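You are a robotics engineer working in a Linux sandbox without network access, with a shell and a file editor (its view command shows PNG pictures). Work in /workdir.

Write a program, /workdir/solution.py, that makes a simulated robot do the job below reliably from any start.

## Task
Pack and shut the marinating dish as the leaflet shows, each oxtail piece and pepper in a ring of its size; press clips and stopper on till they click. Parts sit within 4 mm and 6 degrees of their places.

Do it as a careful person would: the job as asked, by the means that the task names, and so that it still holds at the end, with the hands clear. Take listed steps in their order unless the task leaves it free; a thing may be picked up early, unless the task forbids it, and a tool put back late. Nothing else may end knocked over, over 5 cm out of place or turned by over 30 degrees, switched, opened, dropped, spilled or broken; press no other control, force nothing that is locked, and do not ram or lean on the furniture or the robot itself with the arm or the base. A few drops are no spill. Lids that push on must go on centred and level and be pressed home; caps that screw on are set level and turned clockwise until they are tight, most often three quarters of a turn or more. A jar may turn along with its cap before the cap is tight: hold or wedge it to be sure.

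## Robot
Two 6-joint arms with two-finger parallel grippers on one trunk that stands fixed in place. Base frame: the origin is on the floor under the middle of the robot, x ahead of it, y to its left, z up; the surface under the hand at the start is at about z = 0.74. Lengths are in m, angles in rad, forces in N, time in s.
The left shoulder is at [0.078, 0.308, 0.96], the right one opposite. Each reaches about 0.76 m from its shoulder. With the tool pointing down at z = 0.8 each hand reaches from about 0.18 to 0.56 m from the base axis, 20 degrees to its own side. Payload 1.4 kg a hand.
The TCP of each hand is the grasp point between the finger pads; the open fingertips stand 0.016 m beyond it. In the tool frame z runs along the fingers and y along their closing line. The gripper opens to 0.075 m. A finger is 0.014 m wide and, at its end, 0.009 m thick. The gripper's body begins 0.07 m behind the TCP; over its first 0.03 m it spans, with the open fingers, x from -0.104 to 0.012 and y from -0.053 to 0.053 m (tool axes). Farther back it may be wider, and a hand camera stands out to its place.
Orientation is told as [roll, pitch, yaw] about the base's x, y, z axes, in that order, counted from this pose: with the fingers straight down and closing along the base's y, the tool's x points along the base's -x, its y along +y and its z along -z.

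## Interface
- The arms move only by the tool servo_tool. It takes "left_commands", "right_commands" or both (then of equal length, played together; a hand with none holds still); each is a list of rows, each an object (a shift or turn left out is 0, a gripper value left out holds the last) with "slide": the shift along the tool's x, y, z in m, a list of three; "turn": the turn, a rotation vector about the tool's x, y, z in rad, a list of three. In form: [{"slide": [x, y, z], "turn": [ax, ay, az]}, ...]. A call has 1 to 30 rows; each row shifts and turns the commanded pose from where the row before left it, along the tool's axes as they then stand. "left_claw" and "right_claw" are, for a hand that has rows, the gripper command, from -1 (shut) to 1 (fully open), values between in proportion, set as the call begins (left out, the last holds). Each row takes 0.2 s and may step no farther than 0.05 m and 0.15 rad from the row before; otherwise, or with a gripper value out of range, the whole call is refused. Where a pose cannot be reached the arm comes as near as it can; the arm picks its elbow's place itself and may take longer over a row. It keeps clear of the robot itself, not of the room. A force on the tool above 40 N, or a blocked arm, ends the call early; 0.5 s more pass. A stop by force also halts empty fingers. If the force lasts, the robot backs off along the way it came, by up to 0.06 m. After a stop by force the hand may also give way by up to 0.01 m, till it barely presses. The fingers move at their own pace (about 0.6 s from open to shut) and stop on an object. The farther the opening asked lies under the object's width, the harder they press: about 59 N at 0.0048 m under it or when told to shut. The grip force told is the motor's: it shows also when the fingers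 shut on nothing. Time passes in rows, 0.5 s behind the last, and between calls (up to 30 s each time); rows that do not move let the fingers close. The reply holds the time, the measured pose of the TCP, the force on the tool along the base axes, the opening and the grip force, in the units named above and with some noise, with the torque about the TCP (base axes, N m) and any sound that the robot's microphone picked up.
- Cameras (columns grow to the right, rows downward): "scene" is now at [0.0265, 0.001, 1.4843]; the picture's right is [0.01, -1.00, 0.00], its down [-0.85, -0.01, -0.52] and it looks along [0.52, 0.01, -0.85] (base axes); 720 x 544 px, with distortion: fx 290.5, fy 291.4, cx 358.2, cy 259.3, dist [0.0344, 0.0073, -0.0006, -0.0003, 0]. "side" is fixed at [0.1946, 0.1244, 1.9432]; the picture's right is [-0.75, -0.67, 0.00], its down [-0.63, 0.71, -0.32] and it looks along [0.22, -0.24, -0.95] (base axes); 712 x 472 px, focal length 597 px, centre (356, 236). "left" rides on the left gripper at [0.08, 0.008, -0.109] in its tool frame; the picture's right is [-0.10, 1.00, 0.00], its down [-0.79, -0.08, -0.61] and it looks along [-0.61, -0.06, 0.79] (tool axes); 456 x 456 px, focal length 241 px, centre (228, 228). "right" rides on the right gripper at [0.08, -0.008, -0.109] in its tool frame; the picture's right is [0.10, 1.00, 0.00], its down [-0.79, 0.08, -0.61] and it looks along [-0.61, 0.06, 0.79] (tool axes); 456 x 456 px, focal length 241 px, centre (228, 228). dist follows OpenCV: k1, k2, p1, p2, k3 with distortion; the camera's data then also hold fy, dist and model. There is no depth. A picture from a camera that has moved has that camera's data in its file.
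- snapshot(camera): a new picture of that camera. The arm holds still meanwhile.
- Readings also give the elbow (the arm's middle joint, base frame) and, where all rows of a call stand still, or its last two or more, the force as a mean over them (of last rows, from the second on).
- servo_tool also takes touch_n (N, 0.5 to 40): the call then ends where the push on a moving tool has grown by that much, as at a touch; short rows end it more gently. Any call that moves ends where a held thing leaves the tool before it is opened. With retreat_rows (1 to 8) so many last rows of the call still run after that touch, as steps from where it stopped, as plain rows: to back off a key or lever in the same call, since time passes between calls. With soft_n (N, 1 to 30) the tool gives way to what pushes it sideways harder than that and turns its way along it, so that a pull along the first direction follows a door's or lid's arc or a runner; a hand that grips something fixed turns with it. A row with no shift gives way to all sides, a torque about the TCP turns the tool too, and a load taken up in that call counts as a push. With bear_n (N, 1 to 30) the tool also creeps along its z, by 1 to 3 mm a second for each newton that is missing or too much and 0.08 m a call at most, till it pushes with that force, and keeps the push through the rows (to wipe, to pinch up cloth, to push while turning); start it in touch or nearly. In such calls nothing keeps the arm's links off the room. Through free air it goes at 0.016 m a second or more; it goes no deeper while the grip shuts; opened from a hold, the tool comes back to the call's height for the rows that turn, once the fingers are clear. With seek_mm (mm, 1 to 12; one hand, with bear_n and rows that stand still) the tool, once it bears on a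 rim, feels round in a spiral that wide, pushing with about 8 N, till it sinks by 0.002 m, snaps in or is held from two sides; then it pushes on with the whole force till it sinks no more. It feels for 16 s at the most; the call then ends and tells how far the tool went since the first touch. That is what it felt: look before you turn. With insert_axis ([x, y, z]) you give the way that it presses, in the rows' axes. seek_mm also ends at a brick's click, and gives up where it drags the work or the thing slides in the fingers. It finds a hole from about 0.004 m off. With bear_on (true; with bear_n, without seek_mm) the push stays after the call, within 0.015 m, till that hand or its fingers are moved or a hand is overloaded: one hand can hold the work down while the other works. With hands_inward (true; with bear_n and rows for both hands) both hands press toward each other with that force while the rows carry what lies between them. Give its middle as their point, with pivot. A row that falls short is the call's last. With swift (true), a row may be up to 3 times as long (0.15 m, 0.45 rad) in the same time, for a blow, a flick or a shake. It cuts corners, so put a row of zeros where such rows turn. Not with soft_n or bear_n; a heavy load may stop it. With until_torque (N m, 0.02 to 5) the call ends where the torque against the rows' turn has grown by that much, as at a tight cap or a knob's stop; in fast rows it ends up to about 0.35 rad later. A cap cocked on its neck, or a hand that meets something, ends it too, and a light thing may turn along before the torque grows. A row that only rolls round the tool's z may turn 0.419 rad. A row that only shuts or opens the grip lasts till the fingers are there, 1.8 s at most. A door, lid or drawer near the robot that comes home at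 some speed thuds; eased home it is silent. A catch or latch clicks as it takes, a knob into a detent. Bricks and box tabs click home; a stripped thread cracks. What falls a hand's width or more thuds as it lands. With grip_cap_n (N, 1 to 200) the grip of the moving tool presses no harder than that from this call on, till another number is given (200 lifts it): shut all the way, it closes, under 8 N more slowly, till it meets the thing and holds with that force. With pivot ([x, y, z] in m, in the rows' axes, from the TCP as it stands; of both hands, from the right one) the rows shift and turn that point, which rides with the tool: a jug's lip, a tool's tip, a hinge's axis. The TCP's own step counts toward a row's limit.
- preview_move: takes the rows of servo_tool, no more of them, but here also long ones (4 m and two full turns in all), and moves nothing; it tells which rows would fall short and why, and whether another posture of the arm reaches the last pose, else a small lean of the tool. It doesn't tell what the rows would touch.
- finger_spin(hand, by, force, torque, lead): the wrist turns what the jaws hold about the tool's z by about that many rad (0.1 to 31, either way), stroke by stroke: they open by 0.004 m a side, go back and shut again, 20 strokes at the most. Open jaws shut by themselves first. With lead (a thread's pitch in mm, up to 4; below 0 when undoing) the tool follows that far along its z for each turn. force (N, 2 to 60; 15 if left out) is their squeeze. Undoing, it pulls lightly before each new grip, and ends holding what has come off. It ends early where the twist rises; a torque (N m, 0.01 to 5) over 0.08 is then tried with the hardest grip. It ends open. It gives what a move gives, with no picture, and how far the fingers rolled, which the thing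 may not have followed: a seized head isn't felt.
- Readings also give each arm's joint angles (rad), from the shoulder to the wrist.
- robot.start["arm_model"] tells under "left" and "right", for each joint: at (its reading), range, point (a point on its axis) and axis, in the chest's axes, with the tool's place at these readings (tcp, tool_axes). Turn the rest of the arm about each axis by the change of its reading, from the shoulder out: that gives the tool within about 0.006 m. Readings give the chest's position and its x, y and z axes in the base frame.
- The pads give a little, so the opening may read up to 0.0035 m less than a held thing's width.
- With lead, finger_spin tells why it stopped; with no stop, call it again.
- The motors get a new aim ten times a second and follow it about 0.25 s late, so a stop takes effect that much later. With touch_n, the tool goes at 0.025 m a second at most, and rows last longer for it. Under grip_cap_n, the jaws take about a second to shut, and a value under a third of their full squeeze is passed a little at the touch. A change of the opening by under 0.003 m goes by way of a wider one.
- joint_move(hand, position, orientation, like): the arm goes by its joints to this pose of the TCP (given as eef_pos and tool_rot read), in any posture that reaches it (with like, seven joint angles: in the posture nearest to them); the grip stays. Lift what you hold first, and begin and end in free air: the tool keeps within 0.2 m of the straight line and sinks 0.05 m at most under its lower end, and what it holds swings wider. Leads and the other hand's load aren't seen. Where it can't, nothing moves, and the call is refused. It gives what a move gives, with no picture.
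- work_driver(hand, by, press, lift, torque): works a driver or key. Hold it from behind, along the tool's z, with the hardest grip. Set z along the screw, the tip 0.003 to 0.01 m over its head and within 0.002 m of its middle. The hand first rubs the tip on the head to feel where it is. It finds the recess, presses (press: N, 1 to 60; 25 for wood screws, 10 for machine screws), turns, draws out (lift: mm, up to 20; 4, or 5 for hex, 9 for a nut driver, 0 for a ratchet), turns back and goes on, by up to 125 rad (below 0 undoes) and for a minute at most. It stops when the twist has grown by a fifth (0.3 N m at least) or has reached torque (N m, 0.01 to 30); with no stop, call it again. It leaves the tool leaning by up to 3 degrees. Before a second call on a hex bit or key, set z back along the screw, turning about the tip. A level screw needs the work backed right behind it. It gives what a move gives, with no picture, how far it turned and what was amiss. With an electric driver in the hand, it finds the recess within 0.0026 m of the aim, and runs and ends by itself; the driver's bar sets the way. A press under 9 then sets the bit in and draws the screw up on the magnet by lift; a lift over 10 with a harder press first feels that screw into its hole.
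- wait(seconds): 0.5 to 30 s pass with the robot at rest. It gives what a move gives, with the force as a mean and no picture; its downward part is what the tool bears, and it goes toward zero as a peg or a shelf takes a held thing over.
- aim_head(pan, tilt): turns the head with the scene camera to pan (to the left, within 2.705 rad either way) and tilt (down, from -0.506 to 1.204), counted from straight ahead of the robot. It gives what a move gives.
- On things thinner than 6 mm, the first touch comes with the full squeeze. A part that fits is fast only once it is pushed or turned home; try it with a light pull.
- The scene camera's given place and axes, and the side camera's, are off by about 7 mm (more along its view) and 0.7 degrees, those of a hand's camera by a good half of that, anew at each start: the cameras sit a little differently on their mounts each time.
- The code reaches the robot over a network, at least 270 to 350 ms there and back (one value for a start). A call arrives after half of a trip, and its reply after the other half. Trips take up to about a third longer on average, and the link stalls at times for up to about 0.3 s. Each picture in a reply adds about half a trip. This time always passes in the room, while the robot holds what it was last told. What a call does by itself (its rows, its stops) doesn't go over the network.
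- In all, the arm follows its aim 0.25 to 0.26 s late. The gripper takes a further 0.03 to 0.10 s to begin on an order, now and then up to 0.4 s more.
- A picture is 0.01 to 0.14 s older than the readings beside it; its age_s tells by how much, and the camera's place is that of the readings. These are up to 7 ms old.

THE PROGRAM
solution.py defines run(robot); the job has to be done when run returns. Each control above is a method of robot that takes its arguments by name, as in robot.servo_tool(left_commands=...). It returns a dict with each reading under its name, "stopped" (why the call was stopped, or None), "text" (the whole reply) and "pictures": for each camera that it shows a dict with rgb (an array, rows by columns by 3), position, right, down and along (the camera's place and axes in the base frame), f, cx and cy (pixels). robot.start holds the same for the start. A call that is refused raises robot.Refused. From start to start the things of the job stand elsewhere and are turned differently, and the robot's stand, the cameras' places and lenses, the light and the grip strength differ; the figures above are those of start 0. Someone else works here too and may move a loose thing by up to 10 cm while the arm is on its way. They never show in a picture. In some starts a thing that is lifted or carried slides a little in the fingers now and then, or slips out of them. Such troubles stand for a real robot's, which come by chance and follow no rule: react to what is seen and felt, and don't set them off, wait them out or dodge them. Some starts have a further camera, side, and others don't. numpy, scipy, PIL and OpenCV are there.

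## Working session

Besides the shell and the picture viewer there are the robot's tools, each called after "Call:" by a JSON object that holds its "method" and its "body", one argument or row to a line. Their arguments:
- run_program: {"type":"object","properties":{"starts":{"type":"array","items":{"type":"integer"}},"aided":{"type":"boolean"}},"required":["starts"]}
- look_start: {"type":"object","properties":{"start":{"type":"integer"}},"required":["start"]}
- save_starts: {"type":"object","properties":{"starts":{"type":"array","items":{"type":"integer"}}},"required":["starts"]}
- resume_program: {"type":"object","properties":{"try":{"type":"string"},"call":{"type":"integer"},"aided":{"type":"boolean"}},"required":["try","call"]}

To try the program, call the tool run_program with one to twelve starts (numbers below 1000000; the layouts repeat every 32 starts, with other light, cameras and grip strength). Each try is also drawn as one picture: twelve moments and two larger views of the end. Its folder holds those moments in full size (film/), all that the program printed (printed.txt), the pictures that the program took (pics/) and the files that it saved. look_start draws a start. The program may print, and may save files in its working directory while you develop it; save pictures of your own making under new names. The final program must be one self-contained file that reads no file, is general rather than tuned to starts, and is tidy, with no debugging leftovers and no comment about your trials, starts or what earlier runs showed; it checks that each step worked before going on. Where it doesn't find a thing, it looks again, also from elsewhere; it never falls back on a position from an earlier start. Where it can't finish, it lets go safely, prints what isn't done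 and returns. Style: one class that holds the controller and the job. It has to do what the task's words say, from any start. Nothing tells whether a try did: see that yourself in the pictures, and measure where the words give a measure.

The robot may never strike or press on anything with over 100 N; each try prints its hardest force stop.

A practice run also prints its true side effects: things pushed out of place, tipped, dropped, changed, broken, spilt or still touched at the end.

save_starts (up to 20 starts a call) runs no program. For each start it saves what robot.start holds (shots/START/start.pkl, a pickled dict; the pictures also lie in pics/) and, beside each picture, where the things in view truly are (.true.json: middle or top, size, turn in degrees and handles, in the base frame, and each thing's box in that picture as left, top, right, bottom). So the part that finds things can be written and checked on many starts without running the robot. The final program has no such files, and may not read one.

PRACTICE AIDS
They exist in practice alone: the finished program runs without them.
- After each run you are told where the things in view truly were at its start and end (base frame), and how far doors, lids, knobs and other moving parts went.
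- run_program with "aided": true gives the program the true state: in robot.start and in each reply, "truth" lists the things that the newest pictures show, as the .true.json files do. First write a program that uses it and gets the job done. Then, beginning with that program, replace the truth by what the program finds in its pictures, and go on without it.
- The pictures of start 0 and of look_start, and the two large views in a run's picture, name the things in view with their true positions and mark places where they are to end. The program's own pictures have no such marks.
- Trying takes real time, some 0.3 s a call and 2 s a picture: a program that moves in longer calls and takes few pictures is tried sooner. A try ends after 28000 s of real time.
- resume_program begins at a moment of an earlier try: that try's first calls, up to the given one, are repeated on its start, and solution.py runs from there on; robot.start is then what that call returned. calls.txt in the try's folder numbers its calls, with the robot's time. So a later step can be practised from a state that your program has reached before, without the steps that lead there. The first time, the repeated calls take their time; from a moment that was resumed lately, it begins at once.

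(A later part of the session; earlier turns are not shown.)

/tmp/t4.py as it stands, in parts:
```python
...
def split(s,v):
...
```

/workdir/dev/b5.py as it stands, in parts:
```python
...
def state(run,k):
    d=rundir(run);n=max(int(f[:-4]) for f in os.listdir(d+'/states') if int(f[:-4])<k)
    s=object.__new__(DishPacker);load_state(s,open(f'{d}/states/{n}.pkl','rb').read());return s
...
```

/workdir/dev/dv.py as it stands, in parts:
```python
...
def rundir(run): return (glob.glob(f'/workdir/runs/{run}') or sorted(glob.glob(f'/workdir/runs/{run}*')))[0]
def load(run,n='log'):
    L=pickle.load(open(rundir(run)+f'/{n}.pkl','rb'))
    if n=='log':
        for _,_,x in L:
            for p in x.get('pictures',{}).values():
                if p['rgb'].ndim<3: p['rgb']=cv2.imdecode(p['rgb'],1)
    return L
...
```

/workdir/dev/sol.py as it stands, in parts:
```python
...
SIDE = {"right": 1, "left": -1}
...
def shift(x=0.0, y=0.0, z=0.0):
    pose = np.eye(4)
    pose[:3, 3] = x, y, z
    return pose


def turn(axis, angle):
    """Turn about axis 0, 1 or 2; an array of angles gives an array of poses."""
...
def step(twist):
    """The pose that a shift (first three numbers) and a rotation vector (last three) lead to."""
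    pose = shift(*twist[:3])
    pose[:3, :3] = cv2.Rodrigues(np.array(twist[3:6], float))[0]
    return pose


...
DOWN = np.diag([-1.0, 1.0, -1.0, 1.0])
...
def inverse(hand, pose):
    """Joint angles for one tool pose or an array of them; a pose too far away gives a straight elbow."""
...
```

```bash
cd /workdir/runs/038_start90; grep -n -E "PLAN|SETBACK|!!|calibrated" notes.txt | cut -c1-220 | head -30; cat /workdir/dev/tr.py
```

```text
4:20 56s calibrated left [-0.1 0.3 0.7 3.6 -0.4 -1.4] [23.2 0.6 0.2 0.3 -0.4 -0.0] [-2.1 3.8 4.2 0.0 0.2 -0.0]
5:20 56s PLAN rack [550.5 260.2 740.0] left seat [362.0 -151.1 746.0] cost 2.6 w10 face 180 tilt 16 spin 0   cpu 0.1
10:27 74s PLAN rack [565.7 279.7 740.0] left seat [362.8 -154.8 746.0] cost 2.8 w10 face 180 tilt 23 spin 0   cpu 0.2
15:35 95s SETBACK the fingers have not got the rack
17:39 105s PLAN rack [643.3 232.5 740.0] left seat [362.7 -155.4 746.0] cost 3.3 w10 face 180 tilt 23 spin 0   cpu 0.1
62:116 309s calibrated right [0.0 -0.0 0.3 -0.1 0.3 -1.8] [8.2 -3.8 -1.8 -0.2 -0.4 0.0] [-3.3 2.6 -6.2 -0.1 -0.4 -0.1]
63:116 309s PLAN pepper [551.4 34.6 740.0] left seat [362.5 -120.0 753.0] cost 4.6 w31 face 30 tilt 0 spin 285   cpu 0.3
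66:119 321s PLAN pepper [491.9 -160.6 740.0] right seat [362.9 -192.0 753.0] cost 1.9 w31 face 165 tilt 0 spin 195   cpu 0.2
101:154 413s PLAN pepper [560.9 22.4 740.0] left REST [468.0 284.0 740.0] cost 4.7 w31 face 150 tilt 23 spin 210   cpu 2.9
104:156 423s PLAN pepper [552.5 34.6 740.0] left seat [362.6 -118.8 753.0] cost 5.2 w31 face 30 tilt 0 spin 285   cpu 0.1
146:214 582s SETBACK the pepper does not go down
147:216 587s   !!   left hand out of reach, approached as far as the arm can: row 2 (row 2: joint 4 at its end (1 is at the shoulder); short by 0.018 m and 0.0 rad)
148:216 587s SETBACK the left hand was stopped on its way
149:217 590s   !!  stopped in row 9 (left hand): the force on the tool changed by as much as was asked; the commanded pose now lies on the row's line, as far along as the tool got
156:223 607s PLAN pepper [327.1 -81.8 769.3] right seat [365.4 -121.1 753.0] cost 1.8 w31 face 315 tilt 0 spin 60   cpu 0.1
160:229 622s SETBACK the fingers have not got the pepper
162:232 630s PLAN pepper [329.3 -75.6 769.3] right seat [365.4 -121.1 753.0] cost 2.2 w31 face 285 tilt 0 spin 90   cpu 0.1
166:238 648s SETBACK the fingers have not got the pepper
168:242 657s PLAN pepper [330.6 -73.3 769.3] right seat [365.4 -121.1 753.0] cost 3.2 w31 face 345 tilt 0 spin 30   cpu 0.1
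172:248 675s SETBACK the fingers have not got the pepper
174:251 683s PLAN pepper [326.2 -81.7 769.3] right seat [365.4 -121.1 753.0] cost 2.8 w31 face 75 tilt 0 spin 300   cpu 0.1
178:258 703s SETBACK the fingers have not got the pepper
# tr.py RUN word : how the things with this word in their name truly moved
from dv import *
L=pickle.load(open(rundir(sys.argv[1])+'/log.pkl','rb'));lo,hi=(map(int,sys.argv[3:5]) if len(sys.argv)>3 else (0,9999));last=[]
for k,(n,a,r) in enumerate(L):
    if lo<=k<=hi and r.get('pictures') and r.get('truth'):
        for t in r['truth']:
            if sys.argv[2] in t['name']:
                key=(*t['centre'],t['yaw'],t['tilt'])
                if not any(np.abs(np.subtract(key,o)*(1000,1000,1000,.4,.5)).max()<1.5 for o in last): print(k,t['name'][:5],key);last.append(key)
```

```bash
cd /workdir/runs/038_start90; sed -n 104,150p notes.txt | cut -c1-170; cat > /tmp/x.py <<'E'
from dv import *
L=pickle.load(open(rundir('038_start90')+'/log.pkl','rb'))
for k in range(156,175):
    n,a,r=L[k]
    if 'left_joint angles' in r: print(k,n,len(a.get('left_commands',[])),np.round(r['left_joint angles'],3),np.round(r['left_eef_pos'],3),r.get('left_contact_force'),[l[:100] for l in r['text'].split('\n') if 'short' in l or 'end' in l])
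print(L[0][2]['arm_model']['left'])
E
cd /workdir/dev; PYTHONPATH=.:$PYTHONPATH python /tmp/x.py
```

```text
156 423s PLAN pepper [552.5 34.6 740.0] left seat [362.6 -118.8 753.0] cost 5.2 w31 face 30 tilt 0 spin 285   cpu 0.1
158 429s    locate pepper NONE sup 0.41 c0.31 seen 0.98 h0 moved [-10.9 15.2 0.2 -0.0 0.0 -0.0] err[19.5 -14.8 0.2 36.4]
160 432s    locate pepper  sup 0.76 c0.71 seen 0.98 h0 moved [-5.1 1.1 0.1 -0.0 0.0 -0.0] err[12.6 -1.1 0.1 36.4]
161 435s   lower [36.0] at [3.4 -7.5 30.6] F[-5.4 2.9 -0.6] M[-1.0 -1.3] lag[-9.0 9.9 -5.1]
163 439s   lower [13.0 0.0] at [-3.8 3.1 -1.4] F[0.0 -0.5 0.2] M[0.1 0.2] lag[0.1 3.2 -3.1]
164 442s  take True gap 27.9
168 453s    hold sup 0.70 c0.67 seen 0.56 h0 gap 27.9 moved [0.1 0.9 5.2 -0.0 0.0 0.0] err[3.4 -3.9 8.9 41.9]
168 453s    locate rack  sup 0.87 c0.51 seen 0.64 h33 moved [0.4 0.9 2.9 0.2 0.4 0.2] err[6.4 -3.6 2.9 0.6]
168 453s   aim: tool off [-0.6 29.2 -87.8 0.0 0.0 -0.0] world [-13.3 15.5 90.3] TRUE[-6.3 18.0 84.0 -40.8] tilt 7 EST[-8.7 18.5 92.9]
170 460s   lower [52.0 17.0] at [-10.4 9.2 12.6] F[1.7 -1.2 0.1] M[0.3 0.1] lag[23.6 -17.1 -11.7]
171 460s    hold sup 0.61 c0.49 seen 0.53 h0 gap 27.9 moved [-0.5 0.6 2.0 0.0 -0.0 0.0] err[2.3 -4.6 12.5 41.9]
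171 460s    locate rack  sup 0.82 c0.61 seen 0.49 h26 moved [-0.3 -1.0 3.6 0.2 0.4 0.0] err[7.4 -3.8 3.6 0.6]
171 460s   aim: tool off [1.6 17.7 -11.8 0.0 -0.0 0.0] world [-12.4 10.1 14.1] TRUE[-4.6 12.4 5.0 -40.8] tilt 9 EST[-9.3 13.0 17.5]
175 473s    home 4 at [8.3 -7.6 -1.4] F[-0.7 -0.7 -1.3] M[-4.3 -3.2] lag[-2.5 15.9 -13.4]
180 488s    home 4 at [-0.5 0.1 -0.5] F[-2.5 2.9 -0.7] M[-4.1 -2.8] lag[0.9 11.2 -14.9]
180 488s   touch 9 h 11.1 at [-0.5 0.1 11.5] F[-2.5 2.9 -0.7] M[-4.1 -2.8] lag[0.9 11.2 -14.9]
181 488s    hold sup 0.43 c0.41 seen 0.50 h0 gap 27.8 moved [-0.2 0.2 0.5 -0.0 0.0 0.0] err[2.4 -6.7 12.4 42.9]
181 488s    locate rack  sup 0.75 c0.61 seen 0.52 h29 moved [-4.6 -1.2 3.9 0.8 0.3 -1.5] err[6.7 -6.4 3.9 0.2]
181 488s   aim: tool off [-1.3 6.3 -11.1 0.0 0.0 -0.0] world [-2.5 4.5 11.7] TRUE[2.8 4.3 3.0 -40.8] tilt 12 EST[-1.3 5.0 15.4]
181 488s   SIDESTEP [1.8 0.0 0.0]
185 501s    home 4 at [-5.5 6.6 1.0] F[-1.6 3.2 -1.1] M[-3.6 -2.6] lag[4.1 6.8 -15.8]
191 520s    home 4 at [-6.6 7.4 1.4] F[-1.7 0.9 -1.7] M[-3.4 -2.8] lag[2.6 9.3 -14.1]
191 520s   touch 10 h 11.2 at [-6.6 7.4 13.6] F[-1.7 0.9 -1.7] M[-3.4 -2.8] lag[2.6 9.3 -14.1]
192 520s    hold sup 0.42 c0.42 seen 0.51 h0 gap 27.9 moved [-0.0 0.1 0.1 -0.0 0.0 0.0] err[0.7 -6.7 13.2 44.0]
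192 520s    locate rack  sup 0.78 c0.61 seen 0.52 h28 moved [0.9 1.1 4.0 0.8 0.4 0.0] err[5.5 -6.5 4.0 0.2]
192 520s   aim: tool off [-1.7 9.2 -12.3 0.0 -0.0 0.0] world [-4.1 6.6 13.4] TRUE[2.3 6.4 4.0 -41.8] tilt 16 EST[-2.3 7.4 17.2]
192 520s   SIDESTEP [1.8 0.0 0.0]
192 520s   SIDESTEP [1.8 0.0 0.0]
196 533s    home 4 at [-2.0 2.1 -2.1] F[0.6 0.1 -0.7] M[-3.8 -3.2] lag[-1.5 14.7 -14.6]
202 551s    home 4 at [-7.5 8.2 -2.3] F[-0.3 -0.3 0.6] M[-2.9 -2.5] lag[3.5 8.9 -13.6]
202 551s   touch 10 h 13.1 at [-7.5 8.2 11.7] F[-0.3 -0.3 0.6] M[-2.9 -2.5] lag[3.5 8.9 -13.6]
203 551s    hold sup 0.47 c0.45 seen 0.51 h0 gap 27.8 moved [-0.1 0.1 0.8 0.0 -0.0 0.0] err[1.0 -6.1 14.5 46.1]
203 551s    locate rack  sup 0.75 c0.61 seen 0.52 h27 moved [1.1 0.3 4.3 0.7 0.3 0.1] err[6.2 -5.5 4.3 0.4]
203 551s   aim: tool off [-2.7 9.0 -11.3 0.0 0.0 -0.0] world [-3.3 7.2 12.4] TRUE[3.5 7.2 2.0 -43.8] tilt 16 EST[-1.4 7.8 16.5]
203 551s   SIDESTEP [1.8 0.0 0.0]
203 551s   SIDESTEP [1.8 0.0 0.0]
207 564s    home 4 at [-9.5 11.7 -1.1] F[2.0 -2.5 0.1] M[-2.6 -1.9] lag[6.6 4.8 -12.1]
213 582s    home 4 at [-11.6 13.0 -1.1] F[-4.9 5.4 -0.9] M[-2.5 -1.8] lag[13.3 -2.3 -16.1]
213 582s   touch 10 h 13.0 at [-11.6 13.0 12.8] F[-4.9 5.4 -0.9] M[-2.5 -1.8] lag[13.3 -2.3 -16.1]
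214 582s    hold sup 0.47 c0.44 seen 0.51 h0 gap 27.9 moved [-0.0 0.1 0.0 0.0 -0.0 0.0] err[0.3 -6.0 13.6 46.1]
214 582s    locate rack  sup 0.77 c0.57 seen 0.51 h26 moved [0.2 0.8 3.4 0.5 0.2 -0.0] err[5.4 -5.2 3.4 0.3]
214 582s   aim: tool off [-4.3 16.3 -11.9 0.0 -0.0 0.0] world [-7.2 13.0 14.3] TRUE[1.1 14.0 4.0 -43.8] tilt 16 EST[-3.7 14.4 17.6]
214 582s SETBACK the pepper does not go down
216 587s   !!   left hand out of reach, approached as far as the arm can: row 2 (row 2: joint 4 at its end (1 is at the shoulder); short by 0.018 m and 0.0 rad)
216 587s SETBACK the left hand was stopped on its way
217 590s   !!  stopped in row 9 (left hand): the force on the tool changed by as much as was asked; the commanded pose now lies on the row's line, as far along as the too
221 601s survey 17 dish[2.3 -2.7 0.0 -0.1] lid[7.3 -3.4 -0.0 -0.2] pepp[-2.9 -9.8 16.3 46.2] larg[5.0 -1.9 -0.0 -11.1] larg[5.7 -1.3 -0.0 -9.6] larg[4.0 -1.6 -0.0 -7.4] l
157 servo_tool 25 [ 0.595  1.206  0.     0.559  1.267  1.553 -1.977] [0.547 0.016 0.828] [-7.3, 4.0, -1.1] []
159 wait 0 [ 0.595  1.206  0.     0.55   1.276  1.553 -1.977] [0.547 0.016 0.831] [-6.7, 4.3, -0.1] []
161 servo_tool 7 [ 0.59   1.307  0.     0.442  1.292  1.557 -1.979] [0.554 0.015 0.807] [-5.4, 2.9, -0.6] []
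162 servo_tool 7 [ 0.583  1.3    0.     0.517  1.276  1.557 -1.981] [0.545 0.026 0.789] [5.0, -3.8, 2.9] []
163 servo_tool 6 [ 0.581  1.312  0.     0.553  1.222  1.555 -1.983] [0.547 0.026 0.774] [0.0, -0.5, 0.2] []
164 servo_tool 3 [ 0.581  1.307  0.     0.571  1.204  1.555 -1.979] [0.547 0.025 0.772] [5.7, -3.8, -0.6] []
165 servo_tool 6 [ 0.578  1.319  0.     0.398  1.272  1.555 -1.981] [0.567 0.014 0.814] [-11.5, 7.5, -2.8] []
166 servo_tool 30 [0.826 0.745 0.    1.19  1.244 1.539 1.178] [ 0.313 -0.042  0.884] [3.2, -2.7, 0.8] []
167 servo_tool 8 [0.885 1.045 0.    0.688 1.422 1.531 1.66 ] [ 0.338 -0.119  0.873] [-0.6, 0.2, -1.9] []
169 servo_tool 10 [0.89  1.21  0.    0.517 1.405 1.531 1.662] [ 0.352 -0.14   0.837] [-1.3, 2.7, -0.2] []
170 servo_tool 9 [0.89  1.196 0.    0.714 1.288 1.527 1.663] [ 0.34  -0.127  0.794] [1.7, -1.2, 0.1] []
172 servo_tool 11 [0.883 1.356 0.    0.398 1.347 1.518 1.648] [ 0.364 -0.152  0.794] [-3.5, 4.2, 0.3] []
173 servo_tool 11 [0.883 1.328 0.    0.466 1.382 1.529 1.662] [ 0.354 -0.137  0.79 ] [0.4, -0.8, -0.5] []
174 servo_tool 11 [0.885 1.342 0.    0.44  1.379 1.534 1.66 ] [ 0.357 -0.14   0.789] [1.3, -2.8, -1.6] []
{'at': [0.56287, 0.31346, 0.0, 1.50029, 1.31319, 1.56294, 0.56269], 'range': [[-2.58309, 3.01942], [-1.53589, 2.05949], [0.0, 0.0], [0.03491, 3.05433], [-1.53589, 1.53589], [0.03491, 3.10669], [-2.05949, 2.05949]], 'point': [[0.06, 0.3, -0.0409], [0.0769, 0.2893, 0.0], [0.0769, 0.2893, 0.0], [0.1457, 0.2459, 0.2511], [0.3591, 0.1113, 0.2505], [0.3934, 0.0897, 0.1771], [0.3603, 0.1102, 0.1412]], 'axis': [[0.0, 0.0, -1.0], [0.5335, 0.8458, 0.0], [0.0, 0.0, 0.0], [0.5335, 0.8458, 0.0], [0.5335, 0.8458, 0.0], [0.8457, -0.5335, 0.0148], [-0.0083, 0.0145, 0.9999]], 'slides': [False, False, False, False, False, False, False], 'tcp':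 [0.3174, 0.1083, 0.0098], 'tool_axes': [[-1.0, 0.0001, -0.0083], [0.0002, 0.9999, -0.0145], [0.0083, -0.0145, -0.9999]]}
```

```bash
cat > /tmp/x.py <<'E'
from dv import *
L=pickle.load(open(rundir('038_start90')+'/log.pkl','rb'))
def pose(r,h):
    ro,p,y=r[h+'_tool_rot'];return shift(*r[h+'_eef_pos'])@turn(2,y)@turn(1,p)@turn(0,ro)@DOWN
from b5 import state
s=state('038_start90',156)
aim=s.arms['left'].aim
print(s.arms['left'].errors)
for k in range(157,182):
    n,a,r=L[k]
    for row in a.get('left_commands',[]):
        aim=aim@step(np.r_[row.get('slide',[0,0,0]),row.get('turn',[0,0,0])])
    if 'left_joint angles' in r:
        q=inverse('left',pose(r,'left'));qa=inverse('left',aim)
        print(k,n,len(a.get('left_commands',[])),'read',np.round(q,3),'lag',np.round(qa-q,3),np.round((aim-pose(r,'left'))[:3,3]*1e3,1),np.round(r['left_joint angles'],3)[[1,3,4]])
E
cd /workdir/dev; cat b5.py | head -20; PYTHONPATH=.:$PYTHONPATH python /tmp/x.py
```

```text
from dv import *
import sol,os
G=vars(sol);exec(open('wrap.py').read(),G);load_state=G['load_state']
def state(run,k):
    d=rundir(run);n=max(int(f[:-4]) for f in os.listdir(d+'/states') if int(f[:-4])<k)
    s=object.__new__(DishPacker);load_state(s,open(f'{d}/states/{n}.pkl','rb').read());return s
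def looks(s,mode):
    dish,rack=s.one(DISH),s.one(RACK);parts=[]
    if 'r' in mode: parts+=[(rack,[RING_WALLS])]
    if 'g' in mode: parts+=[(dish,DISH.layers)]
    if 'f' in mode: parts+=[(f,[(c,l*float(mode[-3:]),S) for c,l,S in f.kind.layers]) for f in s.all(*FOOD)]
    layers={}
    for part,shown in parts:
        place=np.linalg.solve(dish.pose,part.pose)
        for c,l,S in shown: layers.setdefault((c,l if c!='glass' else .05),[]).extend(apply(place,x) for x in S)
    return replace(DISH,layers=[(*k,v) for k,v in layers.items()])
if __name__=='__main__':
  for run in sys.argv[1:]:
    L=load(run);V=views(run,L)
    for k,v in V.items():
[-0.002  0.005  0.012  0.064 -0.006 -0.024  0.023  0.001  0.     0.005 -0.006 -0.    -0.002  0.004  0.004  0.     0.004 -0.001  0.003]
157 servo_tool 25 read [-0.594  1.208  0.554  1.269  0.017  1.979] lag [ 2.217 -0.843  0.93   0.349 -0.006  0.109] [-539.5  591.6  133.5] [1.206 0.559 1.267]
159 wait 0 read [-0.594  1.206  0.55   1.276  0.017  1.979] lag [ 2.217 -0.841  0.935  0.342 -0.006  0.109] [-539.3  591.4  131.3] [1.206 0.55  1.276]
161 servo_tool 7 read [-0.59   1.309  0.438  1.294  0.013  1.98 ] lag [ 2.223 -0.941  1.118  0.282 -0.012  0.113] [-550.1  583.5  138.4] [1.307 0.442 1.292]
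162 servo_tool 7 read [-0.582  1.299  0.521  1.273  0.013  1.982] lag [ 2.23  -0.949  1.121  0.256 -0.019  0.116] [-546.   559.8  142.5] [1.3   0.517 1.276]
163 servo_tool 6 read [-0.581  1.309  0.561  1.218  0.016  1.983] lag [ 2.229 -0.971  1.15   0.227 -0.017  0.113] [-547.2  561.3  142.7] [1.312 0.553 1.222]
164 servo_tool 3 read [-0.581  1.307  0.572  1.204  0.017  1.981] lag [ 2.229 -0.969  1.139  0.241 -0.018  0.115] [-547.8  561.9  144.2] [1.307 0.571 1.204]
165 servo_tool 6 read [-0.577  1.314  0.409  1.266  0.017  1.981] lag [ 2.223 -0.926  1.048  0.382 -0.018  0.113] [-568.2  591.7  148.8] [1.319 0.398 1.272]
166 servo_tool 30 read [-0.826  0.747  1.188  1.247  0.031 -1.178] lag [ 2.117 -0.525  0.086  0.815  0.121  0.033] [-133.7  523.7  206.1] [0.745 1.19  1.244]
167 servo_tool 8 read [-0.885  1.046  0.69   1.422  0.04  -1.659] lag [ 2.073 -0.667  0.493  0.549  0.158  0.001] [-103.9  649.2  182. ] [1.045 0.688 1.422]
169 servo_tool 10 read [-0.889  1.212  0.51   1.409  0.041 -1.662] lag [ 2.057 -0.849  0.866  0.379  0.164 -0.015] [-109.9  670.8  175.2] [1.21  0.517 1.405]
170 servo_tool 9 read [-0.891  1.193  0.718  1.285  0.043 -1.663] lag [ 2.04  -0.894  0.875  0.376  0.169 -0.025] [-101.1  634.8  187.2] [1.196 0.714 1.288]
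172 servo_tool 11 read [-0.882  1.36   0.388  1.353  0.053 -1.647] lag [ 2.045 -1.02   1.189  0.285  0.152 -0.032] [-126.3  671.4  177.9] [1.356 0.398 1.347]
173 servo_tool 11 read [-0.883  1.327  0.468  1.382  0.041 -1.661] lag [ 2.044 -0.99   1.12   0.347  0.156 -0.01 ] [-125.   636.2  189.4] [1.328 0.466 1.382]
174 servo_tool 11 read [-0.884  1.336  0.451  1.373  0.037 -1.66 ] lag [ 2.046 -0.999  1.135  0.368  0.161 -0.006] [-128.8  637.7  191.9] [1.342 0.44  1.379]
175 servo_tool 11 read [-0.881  1.345  0.426  1.369  0.035 -1.656] lag [ 2.045 -1.007  1.158  0.387  0.164 -0.006] [-134.7  638.5  191.9] [1.346 0.424 1.37 ]
176 servo_tool 11 read [-0.883  1.326  0.462  1.395  0.044 -1.659] lag [ 2.044 -0.99   1.137  0.361  0.158 -0.003] [-126.1  627.2  189.7] [1.325 0.466 1.393]
177 servo_tool 11 read [-0.882  1.32   0.468  1.4    0.037 -1.658] lag [ 2.046 -0.981  1.11   0.375  0.163 -0.001] [-126.5  626.7  192.7] [1.314 0.478 1.393]
178 servo_tool 11 read [-0.88   1.31   0.491  1.397  0.038 -1.658] lag [ 2.043 -0.973  1.095  0.382  0.167  0.002] [-125.7  621.1  193.6] [1.309 0.49  1.398]
179 servo_tool 11 read [-0.879  1.313  0.485  1.401  0.044 -1.657] lag [ 2.041 -0.976  1.102  0.375  0.164  0.   ] [-124.4  620.9  193.1] [1.309 0.49  1.398]
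180 servo_tool 11 read [-0.882  1.315  0.483  1.383  0.044 -1.657] lag [ 2.042 -0.978  1.105  0.392  0.165  0.   ] [-125.8  625.2  193.4] [1.318 0.476 1.388]
```

```bash
cd /workdir/dev; sed -i "s/state('038_start90',156)/state('038_start90',157)/" /tmp/x.py; PYTHONPATH=.:$PYTHONPATH python /tmp/x.py
```

```text
[-0.002  0.005  0.012  0.064 -0.006 -0.024  0.023  0.001  0.     0.005 -0.006 -0.    -0.002  0.004  0.004  0.     0.004 -0.001  0.003]
157 servo_tool 25 read [-0.594  1.208  0.554  1.269  0.017  1.979] lag [ 0.002  0.027 -0.024  0.028 -0.003 -0.004] [-3.4  4.3 -8.6] [1.206 0.559 1.267]
159 wait 0 read [-0.594  1.206  0.55   1.276  0.017  1.979] lag [ 0.002  0.029 -0.019  0.021 -0.003 -0.005] [ -3.2   4.1 -10.8] [1.206 0.55  1.276]
161 servo_tool 7 read [-0.59   1.309  0.438  1.294  0.013  1.98 ] lag [ 0.005  0.015 -0.014  0.055 -0.002 -0.003] [-8.7  9.3 -5.7] [1.307 0.442 1.292]
162 servo_tool 7 read [-0.582  1.299  0.521  1.273  0.013  1.982] lag [ 0.005  0.007  0.004  0.013 -0.001 -0.005] [-3.4  5.6 -5.4] [1.3   0.517 1.276]
163 servo_tool 6 read [-0.581  1.309  0.561  1.218  0.016  1.983] lag [ 0.003 -0.001  0.017 -0.014 -0.002 -0.008] [ 0.3  2.6 -3.8] [1.312 0.553 1.222]
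164 servo_tool 3 read [-0.581  1.307  0.572  1.204  0.017  1.981] lag [ 0.003  0.001  0.006 -0.001 -0.003 -0.006] [-0.3  3.2 -2.3] [1.307 0.571 1.204]
165 servo_tool 6 read [-0.577  1.314  0.409  1.266  0.017  1.981] lag [ 0.001  0.021 -0.084  0.163 -0.004 -0.006] [-20.   14.4   6.2] [1.319 0.398 1.272]
166 servo_tool 30 read [-0.826  0.747  1.188  1.247  0.031 -1.178] lag [-0.002 -0.008  0.003 -0.007  0.005 -0.012] [-0.1 -2.8  2.8] [0.745 1.19  1.244]
167 servo_tool 8 read [-0.885  1.046  0.69   1.422  0.04  -1.659] lag [-0.005  0.012 -0.023  0.012  0.003 -0.008] [-1.3 -2.8  0.2] [1.045 0.688 1.422]
169 servo_tool 10 read [-0.889  1.212  0.51   1.409  0.041 -1.662] lag [-0.002  0.026 -0.04   0.041  0.001 -0.006] [-3.6  2.6 -2.9] [1.21  0.517 1.405]
170 servo_tool 9 read [-0.891  1.193  0.718  1.285  0.043 -1.663] lag [-0.     0.006 -0.023  0.007 -0.001 -0.004] [ 2.3 -2.5  2.5] [1.196 0.714 1.288]
172 servo_tool 11 read [-0.882  1.36   0.388  1.353  0.053 -1.647] lag [ 0.001  0.005 -0.006  0.086 -0.013 -0.014] [-10.5  16.6  -1.8] [1.356 0.398 1.347]
173 servo_tool 11 read [-0.883  1.327  0.468  1.382  0.041 -1.661] lag [ 0.001  0.019 -0.04   0.127 -0.011 -0.007] [-13.4  20.    1.5] [1.328 0.466 1.382]
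174 servo_tool 11 read [-0.884  1.336  0.451  1.373  0.037 -1.66 ] lag [ 0.003  0.01  -0.024  0.148 -0.006 -0.005] [-17.7  25.5   3.1] [1.342 0.44  1.379]
175 servo_tool 11 read [-0.881  1.345  0.426  1.369  0.035 -1.656] lag [ 0.001  0.003 -0.005  0.169 -0.003 -0.008] [-24.3  30.7   2.1] [1.346 0.424 1.37 ]
176 servo_tool 11 read [-0.883  1.326  0.462  1.395  0.044 -1.659] lag [ 0.002  0.028 -0.041  0.149 -0.01  -0.005] [-17.5  25.3  -1.5] [1.325 0.466 1.393]
177 servo_tool 11 read [-0.882  1.32   0.468  1.4    0.037 -1.658] lag [ 0.002  0.03  -0.057  0.159 -0.003 -0.005] [-17.7  23.6   1.8] [1.314 0.478 1.393]
178 servo_tool 11 read [-0.88   1.31   0.491  1.397  0.038 -1.658] lag [-0.     0.031 -0.056  0.156  0.001 -0.003] [-18.8  22.3   1.5] [1.309 0.49  1.398]
179 servo_tool 11 read [-0.879  1.313  0.485  1.401  0.044 -1.657] lag [-0.002  0.029 -0.049  0.15  -0.003 -0.004] [-18.9  22.    0.9] [1.309 0.49  1.398]
180 servo_tool 11 read [-0.882  1.315  0.483  1.383  0.044 -1.657] lag [-0.     0.028 -0.048  0.168 -0.003 -0.004] [-20.9  26.    1.2] [1.318 0.476 1.388]
```

```bash
cat > /tmp/x.py <<'E'
from dv import *
L=pickle.load(open(rundir('038_start90')+'/log.pkl','rb'))
for k in (164,165,172,175):
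    print(k,L[k][2]['text'][:900].replace('\n',' | '));print({a:b for a,b in L[k][1].items() if 'commands' not in a})
def pose(r,h):
    ro,p,y=r[h+'_tool_rot'];return shift(*r[h+'_eef_pos'])@turn(2,y)@turn(1,p)@turn(0,ro)@DOWN
from b5 import state
s=state('038_start90',157)
aim=s.arms['left'].aim
for k in range(157,174):
    n,a,r=L[k]
    for row in a.get('left_commands',[]):
        aim=aim@step(np.r_[row.get('slide',[0,0,0]),row.get('turn',[0,0,0])])
        if k in (165,172): print(k,np.round(inverse('left',aim),3),np.round(aim[:3,3],4))
E
cd /workdir/dev; PYTHONPATH=.:$PYTHONPATH python /tmp/x.py
```

```text
164 time_s: 442.1 | left_eef_pos: [0.5473, 0.025, 0.7723] | left_tool_rot: [0.061, 0.008, -2.562] | left_contact_force: [5.7, -3.8, -0.6] | left_mean force: [0.43, -0.21, 0.06] | left_torque: [0.04, 0.02, -0.05] | left_finger_gap: 0.0279 | left_finger_force: 17.0 | left_joint angles: [0.581, 1.307, 0.0, 0.571, 1.204, 1.555, -1.979] | left_elbow: [0.2918, 0.1502, 1.029] | right_eef_pos: [0.031, -0.596, 0.9615] | right_tool_rot: [0.004, 0.0, -1.693] | right_contact_force: [0.5, 0.0, 0.7] | right_mean force: [0.09, 0.52, -0.37] | right_torque: [-0.02, -0.01, -0.03] | right_finger_gap: 0.0749 | right_finger_force: 0.1 | right_joint angles: [-1.674, 0.265, 0.0, 1.597, 1.279, 1.567, 0.019] | right_elbow: [0.0515, -0.3895, 1.2155] | left joints allow a turn about the tool's z of: [0.0, -0.175] | chest position: [0.0, -0.0, 0.9601] | chest axes: [[1.0, 0.0, 0.0], [0.0, 1.0, 0.0], [0.0, 0.0, 1.0]] | head pan, tilt: [-0.12, 0.998]
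{'grip_cap_n': 20, 'left_claw': -1.0}
165 time_s: 444.1 | left_eef_pos: [0.5669, 0.0144, 0.8138] | left_tool_rot: [0.147, 0.045, -2.557] | left_contact_force: [-11.5, 7.5, -2.8] | left_torque: [-0.28, -0.46, 0.02] | left_finger_gap: 0.0279 | left_finger_force: 17.0 | left_joint angles: [0.578, 1.319, 0.0, 0.398, 1.272, 1.555, -1.981] | left_elbow: [0.2886, 0.15, 1.0257] | right_eef_pos: [0.031, -0.596, 0.9615] | right_tool_rot: [0.004, 0.0, -1.693] | right_contact_force: [0.3, 0.4, -0.4] | right_torque: [-0.02, -0.03, 0.0] | right_finger_gap: 0.0749 | right_finger_force: 0.0 | right_joint angles: [-1.674, 0.265, 0.0, 1.597, 1.279, 1.567, 0.019] | right_elbow: [0.0515, -0.3895, 1.2155] | left joints allow a turn about the tool's z of: [0.0, 0.0] | chest position: [0.0, -0.0, 0.9601] | chest axes: [[1.0, 0.0, 0.0], [0.0, 1.0, 0.0], [0.0, 0.0, 1.0]] | head pan, tilt: [-0.12, 0.998]
{}
172 time_s: 463.8 | left_eef_pos: [0.3645, -0.1524, 0.7935] | left_tool_rot: [-0.036, 0.056, 0.763] | left_contact_force: [-3.5, 4.2, 0.3] | left_torque: [-0.38, -0.29, 0.01] | left_finger_gap: 0.0279 | left_finger_force: 16.2 | left_joint angles: [0.883, 1.356, 0.0, 0.398, 1.347, 1.518, 1.648] | left_elbow: [0.2343, 0.085, 1.0167] | right_eef_pos: [0.0307, -0.5958, 0.9617] | right_tool_rot: [0.004, -0.002, -1.693] | right_contact_force: [-0.1, 0.8, -0.2] | right_torque: [0.01, 0.0, -0.03] | right_finger_gap: 0.0749 | right_finger_force: 0.0 | right_joint angles: [-1.674, 0.265, 0.0, 1.595, 1.279, 1.567, 0.019] | right_elbow: [0.0515, -0.3895, 1.2155] | left joints allow a turn about the tool's z of: [0.0, -0.349] | chest position: [-0.0001, 0.0001, 0.9601] | chest axes: [[1.0, 0.0, 0.0001], [0.0, 1.0, -0.0001], [-0.0001, 0.0001, 1.0]] | head pan, tilt: [-0.12, 0.998]
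{}
175 time_s: 473.0 | left_eef_pos: [0.3614, -0.1433, 0.7909] | left_tool_rot: [0.0, 0.035, 0.775] | left_contact_force: [-0.7, -0.7, -1.3] | left_torque: [-0.43, -0.32, 0.01] | left_finger_gap: 0.0279 | left_finger_force: 16.1 | left_joint angles: [0.881, 1.346, 0.0, 0.424, 1.37, 1.536, 1.656] | left_elbow: [0.2375, 0.0852, 1.0178] | right_eef_pos: [0.0306, -0.5959, 0.9618] | right_tool_rot: [0.004, -0.002, -1.693] | right_contact_force: [0.2, 0.0, 0.0] | right_torque: [0.02, -0.04, 0.02] | right_finger_gap: 0.0749 | right_finger_force: 0.2 | right_joint angles: [-1.676, 0.265, 0.0, 1.595, 1.279, 1.567, 0.019] | right_elbow: [0.0515, -0.3895, 1.2155] | left joints allow a turn about the tool's z of: [0.0, -0.349] | chest position: [0.0, -0.0, 0.9601] | chest axes: [[1.0, 0.0, 0.0], [0.0, 1.0, 0.0], [0.0, 0.0, 1.0]] | head pan, tilt: [-0.12, 0.998]
{}
165 [-0.577  1.304  0.566  1.219  0.014  1.975] [0.547 0.028 0.775]
165 [-0.577  1.297  0.535  1.257  0.014  1.975] [0.547 0.028 0.786]
165 [-0.577  1.299  0.464  1.327  0.014  1.975] [0.547 0.029 0.804]
165 [-0.577  1.318  0.38   1.391  0.014  1.976] [0.547 0.029 0.815]
165 [-0.577  1.335  0.325  1.429  0.014  1.976] [0.547 0.029 0.82 ]
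165 [-0.577  1.335  0.325  1.429  0.014  1.976] [0.547 0.029 0.82 ]
172 [-0.875  1.357  0.417  1.43   0.052 -1.652] [ 0.352 -0.132  0.788]
172 [-0.886  1.375  0.344  1.452  0.03  -1.668] [ 0.356 -0.139  0.795]
172 [-0.876  1.359  0.411  1.431  0.05  -1.654] [ 0.353 -0.133  0.788]
172 [-0.885  1.373  0.352  1.449  0.032 -1.667] [ 0.355 -0.139  0.795]
172 [-0.877  1.36   0.405  1.433  0.048 -1.655] [ 0.353 -0.133  0.789]
172 [-0.884  1.371  0.36   1.447  0.034 -1.665] [ 0.355 -0.138  0.794]
172 [-0.878  1.361  0.399  1.435  0.046 -1.657] [ 0.353 -0.134  0.79 ]
172 [-0.883  1.368  0.368  1.444  0.036 -1.664] [ 0.355 -0.137  0.793]
172 [-0.879  1.362  0.393  1.436  0.044 -1.658] [ 0.353 -0.135  0.79 ]
172 [-0.882  1.367  0.375  1.442  0.038 -1.662] [ 0.354 -0.137  0.792]
172 [-0.881  1.365  0.383  1.439  0.04  -1.66 ] [ 0.354 -0.136  0.792]
```

```bash
cat > /tmp/x.py <<'E'
from dv import *
import glob,os
def pose(r,h):
    ro,p,y=r[h+'_tool_rot'];return shift(*r[h+'_eef_pos'])@turn(2,y)@turn(1,p)@turn(0,ro)@DOWN
out=[]
for d in sorted(glob.glob('/workdir/runs/03[3578]_*')):
    try: L=pickle.load(open(d+'/log.pkl','rb'))
    except Exception as e: continue
    if L[1][0]=='pad': continue
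    aim={h:pose(L[0][2],h) for h in SIDE}
    for k,(n,a,r) in enumerate(L):
        if k==0 or 'left_eef_pos' not in r: continue
        for h in SIDE:
            rows=a.get(h+'_commands',[])
            for row in rows: aim[h]=aim[h]@step(np.r_[row.get('slide',[0,0,0]),row.get('turn',[0,0,0])])
            if rows:
                bad=r['stopped'] or 'out of reach' in r['text'] or 'would meet' in r['text']
                q=inverse(h,pose(r,h));qa=inverse(h,aim[h])
                if bad: aim[h]=pose(r,h)
                elif len(rows)<30: out.append((d[-11:],k,h,qa,q,(aim[h]-pose(r,h))[:3,3],r[h+'_torque']))
pickle.dump(out,open('/tmp/lags.pkl','wb'))
A=np.array([o[3] for o in out]);Q=np.array([o[4] for o in out]);print(len(A))
for lo,hi in ((0,.3),(.3,.35),(.35,.4),(.4,.45),(.45,.5),(.5,.55),(.55,.6),(.6,.7),(.7,1),(1,3)):
    m=(A[:,2]>=lo)&(A[:,2]<hi)
    if m.any(): print(lo,hi,m.sum(),'wristlag med %.3f p90 %.3f max %.3f'%(np.median((A-Q)[m,3]),np.percentile((A-Q)[m,3],90),(A-Q)[m,3].max()),'elbow lag med %.3f min %.3f'%(np.median((A-Q)[m,2]),(A-Q)[m,2].min()))
for lo,hi in ((1,1.2),(1.2,1.3),(1.3,1.35),(1.35,1.4),(1.4,1.45),(1.45,1.5),(1.5,2)):
    m=(A[:,3]>=lo)&(A[:,3]<hi)&(A[:,2]>.55)
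    if m.any(): print('w',lo,hi,m.sum(),'wristlag med %.3f p90 %.3f max %.3f'%(np.median((A-Q)[m,3]),np.percentile((A-Q)[m,3],90),(A-Q)[m,3].max()),'max read %.3f'%Q[m,3].max())
E
cd /workdir/dev; PYTHONPATH=.:$PYTHONPATH python /tmp/x.py
```

```text
9822
0 0.3 5 wristlag med 0.049 p90 0.068 max 0.078 elbow lag med -0.085 min -0.123
0.35 0.4 1 wristlag med 0.152 p90 0.152 max 0.152 elbow lag med -0.058 min -0.058
0.4 0.45 21 wristlag med 0.160 p90 0.172 max 0.185 elbow lag med -0.045 min -0.091
0.45 0.5 24 wristlag med 0.141 p90 0.159 max 0.165 elbow lag med -0.031 min -0.069
0.5 0.55 12 wristlag med 0.021 p90 0.039 max 0.044 elbow lag med -0.018 min -0.077
0.55 0.6 36 wristlag med 0.008 p90 0.030 max 0.042 elbow lag med -0.008 min -0.096
0.6 0.7 141 wristlag med 0.006 p90 0.036 max 0.128 elbow lag med -0.007 min -0.087
0.7 1 1189 wristlag med -0.002 p90 0.016 max 0.043 elbow lag med -0.004 min -0.074
1 3 8393 wristlag med -0.001 p90 0.014 max 0.179 elbow lag med -0.000 min -0.056
w 1 1.2 1777 wristlag med -0.001 p90 0.016 max 0.048 max read 1.223
w 1.2 1.3 685 wristlag med 0.003 p90 0.023 max 0.049 max read 1.333
w 1.3 1.35 137 wristlag med 0.004 p90 0.019 max 0.037 max read 1.366
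w 1.35 1.4 25 wristlag med 0.008 p90 0.020 max 0.046 max read 1.407
w 1.4 1.45 8 wristlag med 0.007 p90 0.015 max 0.020 max read 1.436
w 1.45 1.5 3 wristlag med -0.008 p90 -0.002 max -0.001 max read 1.482
w 1.5 2 1 wristlag med 0.128 p90 0.128 max 0.128 max read 1.433
```

```bash
cat > /tmp/x.py <<'E'
from dv import *
out=pickle.load(open('/tmp/lags.pkl','rb'))
for o in out:
    if (abs(o[3][5])>1.75 and o[3][3]>1.25) or (o[3][2]<.52 and '90' not in o[0]) or (abs((o[3]-o[4])[3])>.1 and '90' not in o[0]): print(o[0],o[1],o[2],np.round(o[4],2),np.round(o[3]-o[4],3)[1:4],o[6])
E
cd /workdir/dev; PYTHONPATH=.:$PYTHONPATH python /tmp/x.py | awk 'NR%2==1' | head -60
```

```text
033_start66 421 right [ 0.54  0.39  1.98  0.71 -0.03 -1.24] [ 0.001 -0.029 -0.111] [-0.03, 0.49, -0.04]
033_start70 330 right [ 0.83  1.13  0.73  1.29 -0.12  1.85] [ 0.02  -0.019 -0.002] [-0.04, -0.04, 0.02]
033_start70 338 right [ 0.83  1.16  0.72  1.28 -0.13  1.86] [-0.01  -0.022  0.01 ] [0.04, 0.01, 0.01]
033_start70 498 right [ 0.02  0.37  2.05  0.77 -0.01  1.33] [-0.019 -0.014 -0.176] [-0.25, -0.02, -0.02]
033_start70 500 right [ 0.02  0.39  2.02  0.76 -0.01  1.33] [-0.017 -0.026 -0.208] [-0.12, 0.29, -0.02]
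033_start70 502 right [ 0.02  0.42  1.97  0.78 -0.01  1.34] [-0.014 -0.031 -0.206] [-0.09, 0.28, 0.02]
033_start86 31 left [-0.25  1.29  0.47  0.86 -0.38 -0.59] [ 0.018 -0.066  0.022] [-0.01, -0.07, 0.0]
033_start88 537 right [ 0.52  0.44  1.91  0.71 -0.01  1.27] [ 0.001 -0.024 -0.101] [-0.14, 0.16, -0.02]
033_start88 539 right [ 0.51  0.45  1.9   0.71 -0.01  1.27] [-0.002 -0.034 -0.148] [-0.34, 0.2, -0.05]
033_start88 541 right [ 0.51  0.45  1.89  0.71 -0.01  1.27] [-0.005 -0.042 -0.191] [-0.4, 0.27, -0.09]
033_start88 543 right [ 0.5   0.47  1.86  0.72 -0.01  1.26] [-0.002 -0.045 -0.189] [-0.45, 0.34, -0.05]
033_start88 545 right [ 0.5   0.5   1.81  0.74 -0.01  1.26] [-0.006 -0.037 -0.191] [-0.1, 0.29, 0.0]
033_start88 595 right [ 0.73  0.5   1.83  0.73 -0.01 -1.42] [-0.004 -0.038 -0.157] [-0.19, 0.42, 0.18]
033_start95 221 right [ 0.91  1.08  0.8   1.28 -0.03 -1.78] [ 0.018 -0.023  0.01 ] [0.01, -0.01, -0.05]
033_start95 229 right [ 0.92  1.1   0.81  1.28 -0.02 -1.78] [ 0.001 -0.034  0.022] [0.07, -0.02, -0.03]
033_start95 523 right [ 0.07  1.44  0.34  1.37  0.24 -1.61] [ 0.049 -0.099  0.053] [-0.02, 0.03, 0.05]
033_start95 525 right [ 0.08  1.48  0.31  1.36  0.24 -1.6 ] [ 0.039 -0.075  0.039] [0.0, 0.02, 0.0]
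035_start68 57 right [-0.16 -0.1   1.77  1.33 -0.47 -1.85] [-0.006 -0.005  0.006] [-0.01, -0.04, -0.08]
035_start69 81 left [-0.43  1.1   0.77  1.28  0.02 -1.76] [-0.005  0.04  -0.025] [0.02, 0.06, -0.02]
035_start73 262 left [-0.89  1.02  0.84  1.27  0.13 -1.86] [-0.    -0.014  0.01 ] [-0.03, -0.02, -0.01]
035_start73 279 right [1.01 1.2  0.58 1.33 0.01 1.75] [ 0.026 -0.077  0.039] [0.04, -0.05, 0.0]
035_start75 598 right [ 0.21  1.12  0.76  1.31 -0.    1.78] [ 0.023 -0.028  0.012] [0.0, 0.0, 0.02]
035_start75 604 right [ 0.21  1.16  0.72  1.33 -0.    1.77] [ 0.011 -0.044  0.029] [-0.01, -0.01, 0.0]
035_start78 343 left [-1.16  1.03  0.77  1.37 -0.01  1.86] [ 0.007 -0.019  0.009] [-0.05, -0.08, 0.03]
035_start78 361 left [-1.16  1.04  0.79  1.35 -0.01  1.86] [-0.006 -0.012  0.015] [-0.02, -0.01, 0.01]
037_start83 67 left [-0.05  1.21  0.57  1.31  0.14 -1.82] [ 0.006 -0.009  0.007] [0.04, -0.08, 0.0]
037_start83 73 left [-0.04  1.2   0.63  1.29  0.14 -1.84] [ 0.005 -0.049  0.028] [0.01, -0.04, -0.05]
037_start83 77 left [-1.2   1.06  0.72  1.3  -0.12  1.97] [ 0.039 -0.087  0.046] [-0.04, 0.01, -0.01]
037_start83 79 left [-1.19  1.09  0.76  1.25 -0.12  1.97] [ 0.016 -0.061  0.03 ] [0.03, 0.02, 0.04]
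037_start83 81 left [-1.2   1.07  0.78  1.24 -0.13  1.97] [ 0.016 -0.066  0.03 ] [-0.04, 0.01, 0.03]
037_start83 83 left [-1.2   1.07  0.78  1.23 -0.12  1.97] [ 0.016 -0.053  0.023] [-0.03, 0.01, 0.02]
037_start83 492 right [ 0.37  1.25  0.59  1.17 -0.26  1.82] [ 0.033 -0.069  0.044] [-0.03, -0.01, -0.03]
037_start84 512 right [ 0.24  1.16  0.7   1.3  -0.04  1.77] [-0.024  0.016 -0.003] [0.01, -0.02, -0.04]
037_start85 106 left [-0.43  1.16  0.75  1.32  0.02 -1.87] [-0.009  0.024 -0.02 ] [0.0, 0.0, 0.03]
037_start85 304 left [-1.22  1.11  0.63  1.47  0.02  1.9 ] [-0.013  0.018 -0.01 ] [-0.01, 0.02, 0.0]
037_start85 307 left [-1.22  1.1   0.85  1.27  0.02  1.9 ] [-0.013  0.01  -0.012] [0.03, 0.02, 0.06]
037_start87 377 right [ 1.1   1.12  0.74  1.29  0.14 -1.83] [ 0.025 -0.032  0.018] [0.0, 0.03, -0.01]
037_start87 384 right [ 1.1   1.16  0.72  1.31  0.15 -1.84] [ 0.002 -0.042  0.024] [0.02, 0.0, 0.02]
038_start89 194 right [ 0.26  0.42  2.11  0.47 -0.24 -1.36] [-0.015 -0.026 -0.102] [-0.03, 0.26, -0.07]
038_start90 118 left [-0.59  1.21  0.56  1.26  0.02  1.97] [ 0.008 -0.005  0.021] [-0.07, 0.0, 0.03]
038_start90 161 left [-0.59  1.31  0.44  1.29  0.01  1.98] [0.006 0.001 0.049] [-0.1, -0.13, 0.03]
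038_start90 165 left [-0.58  1.31  0.41  1.27  0.02  1.98] [ 0.007 -0.058  0.152] [-0.28, -0.46, 0.02]
038_start91 101 right [ 0.07  1.15  0.71  1.24  0.01 -1.8 ] [ 0.008 -0.022  0.011] [0.03, 0.01, -0.04]
038_start91 244 right [ 0.94  1.2   0.59  1.25 -0.1   1.88] [ 0.006 -0.003  0.008] [0.05, -0.02, 0.03]
038_start92 152 right [ 0.62  1.21  0.63  1.28  0.11 -1.78] [-0.016  0.02  -0.004] [0.01, -0.01, 0.02]
038_start93 358 left [-0.98  1.19  0.52  1.37  0.11 -1.76] [-0.073  0.113 -0.06 ] [0.01, 0.02, -0.02]
038_start93 397 left [-0.99  1.19  0.51  1.36  0.11 -1.77] [-0.036  0.067 -0.025] [-0.02, -0.03, 0.01]
038_start93 579 right [ 0.41  1.17  0.71  1.28  0.03 -1.88] [-0.008  0.008 -0.008] [-0.01, 0.02, 0.02]
038_start94 61 left [-1.12  0.68  1.39  0.63 -0.09 -0.11] [0.072 0.052 0.143] [-0.29, 0.48, -0.07]
038_start94 63 left [-1.12  0.67  1.4   0.63 -0.09 -0.11] [0.072 0.043 0.179] [-0.42, 0.5, 0.03]
038_start94 215 right [0.5  0.4  2.14 0.5  0.01 0.21] [ 0.002 -0.024 -0.1  ] [0.03, -0.02, 0.02]
038_start94 616 right [ 1.12  1.05  0.8   1.27 -0.14 -1.79] [ 0.014 -0.018  0.024] [-0.02, -0.01, -0.01]
```

```bash
cd /workdir/dev; cat sv.py; ls ../runs/038_start90/ ../runs/038_start90/film | head -40; PYTHONPATH=.:$PYTHONPATH python sv.py 038_start90:158,160,168
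```

```text
# sv.py RUN:k,k RUN:k ... : show logged hand pictures with what was fitted
from dv import *
ims=[]
for a in sys.argv[1:]:
    run,ks=a.split(':');L=load(run);V=views(run,L)
    for k in map(int,ks.split(',')):
        k=max(i for i in range(k+1) if L[i][2].get('pictures'))
        ims.append(draw(V[k],V[k].items,2,label=f'{run[-2:]}:{k}')[:580] if k in V else cv2.resize(list(L[k][2]['pictures'].values())[0]['rgb'][110:400,130:586],None,fx=2,fy=2,interpolation=cv2.INTER_CUBIC))
    del L,V
save(grid(ims,min(len(ims),2)))
../runs/038_start90/:
calls.txt
film
film.png
log.pkl
notes.txt
pics
printed.txt
solution.py
states

../runs/038_start90/film:
00_0s.png
01_34s.png
02_66s.png
03_105s.png
04_150s.png
05_190s.png
06_269s.png
07_309s.png
08_413s.png
09_573s.png
10_630s.png
11_715s.png
```

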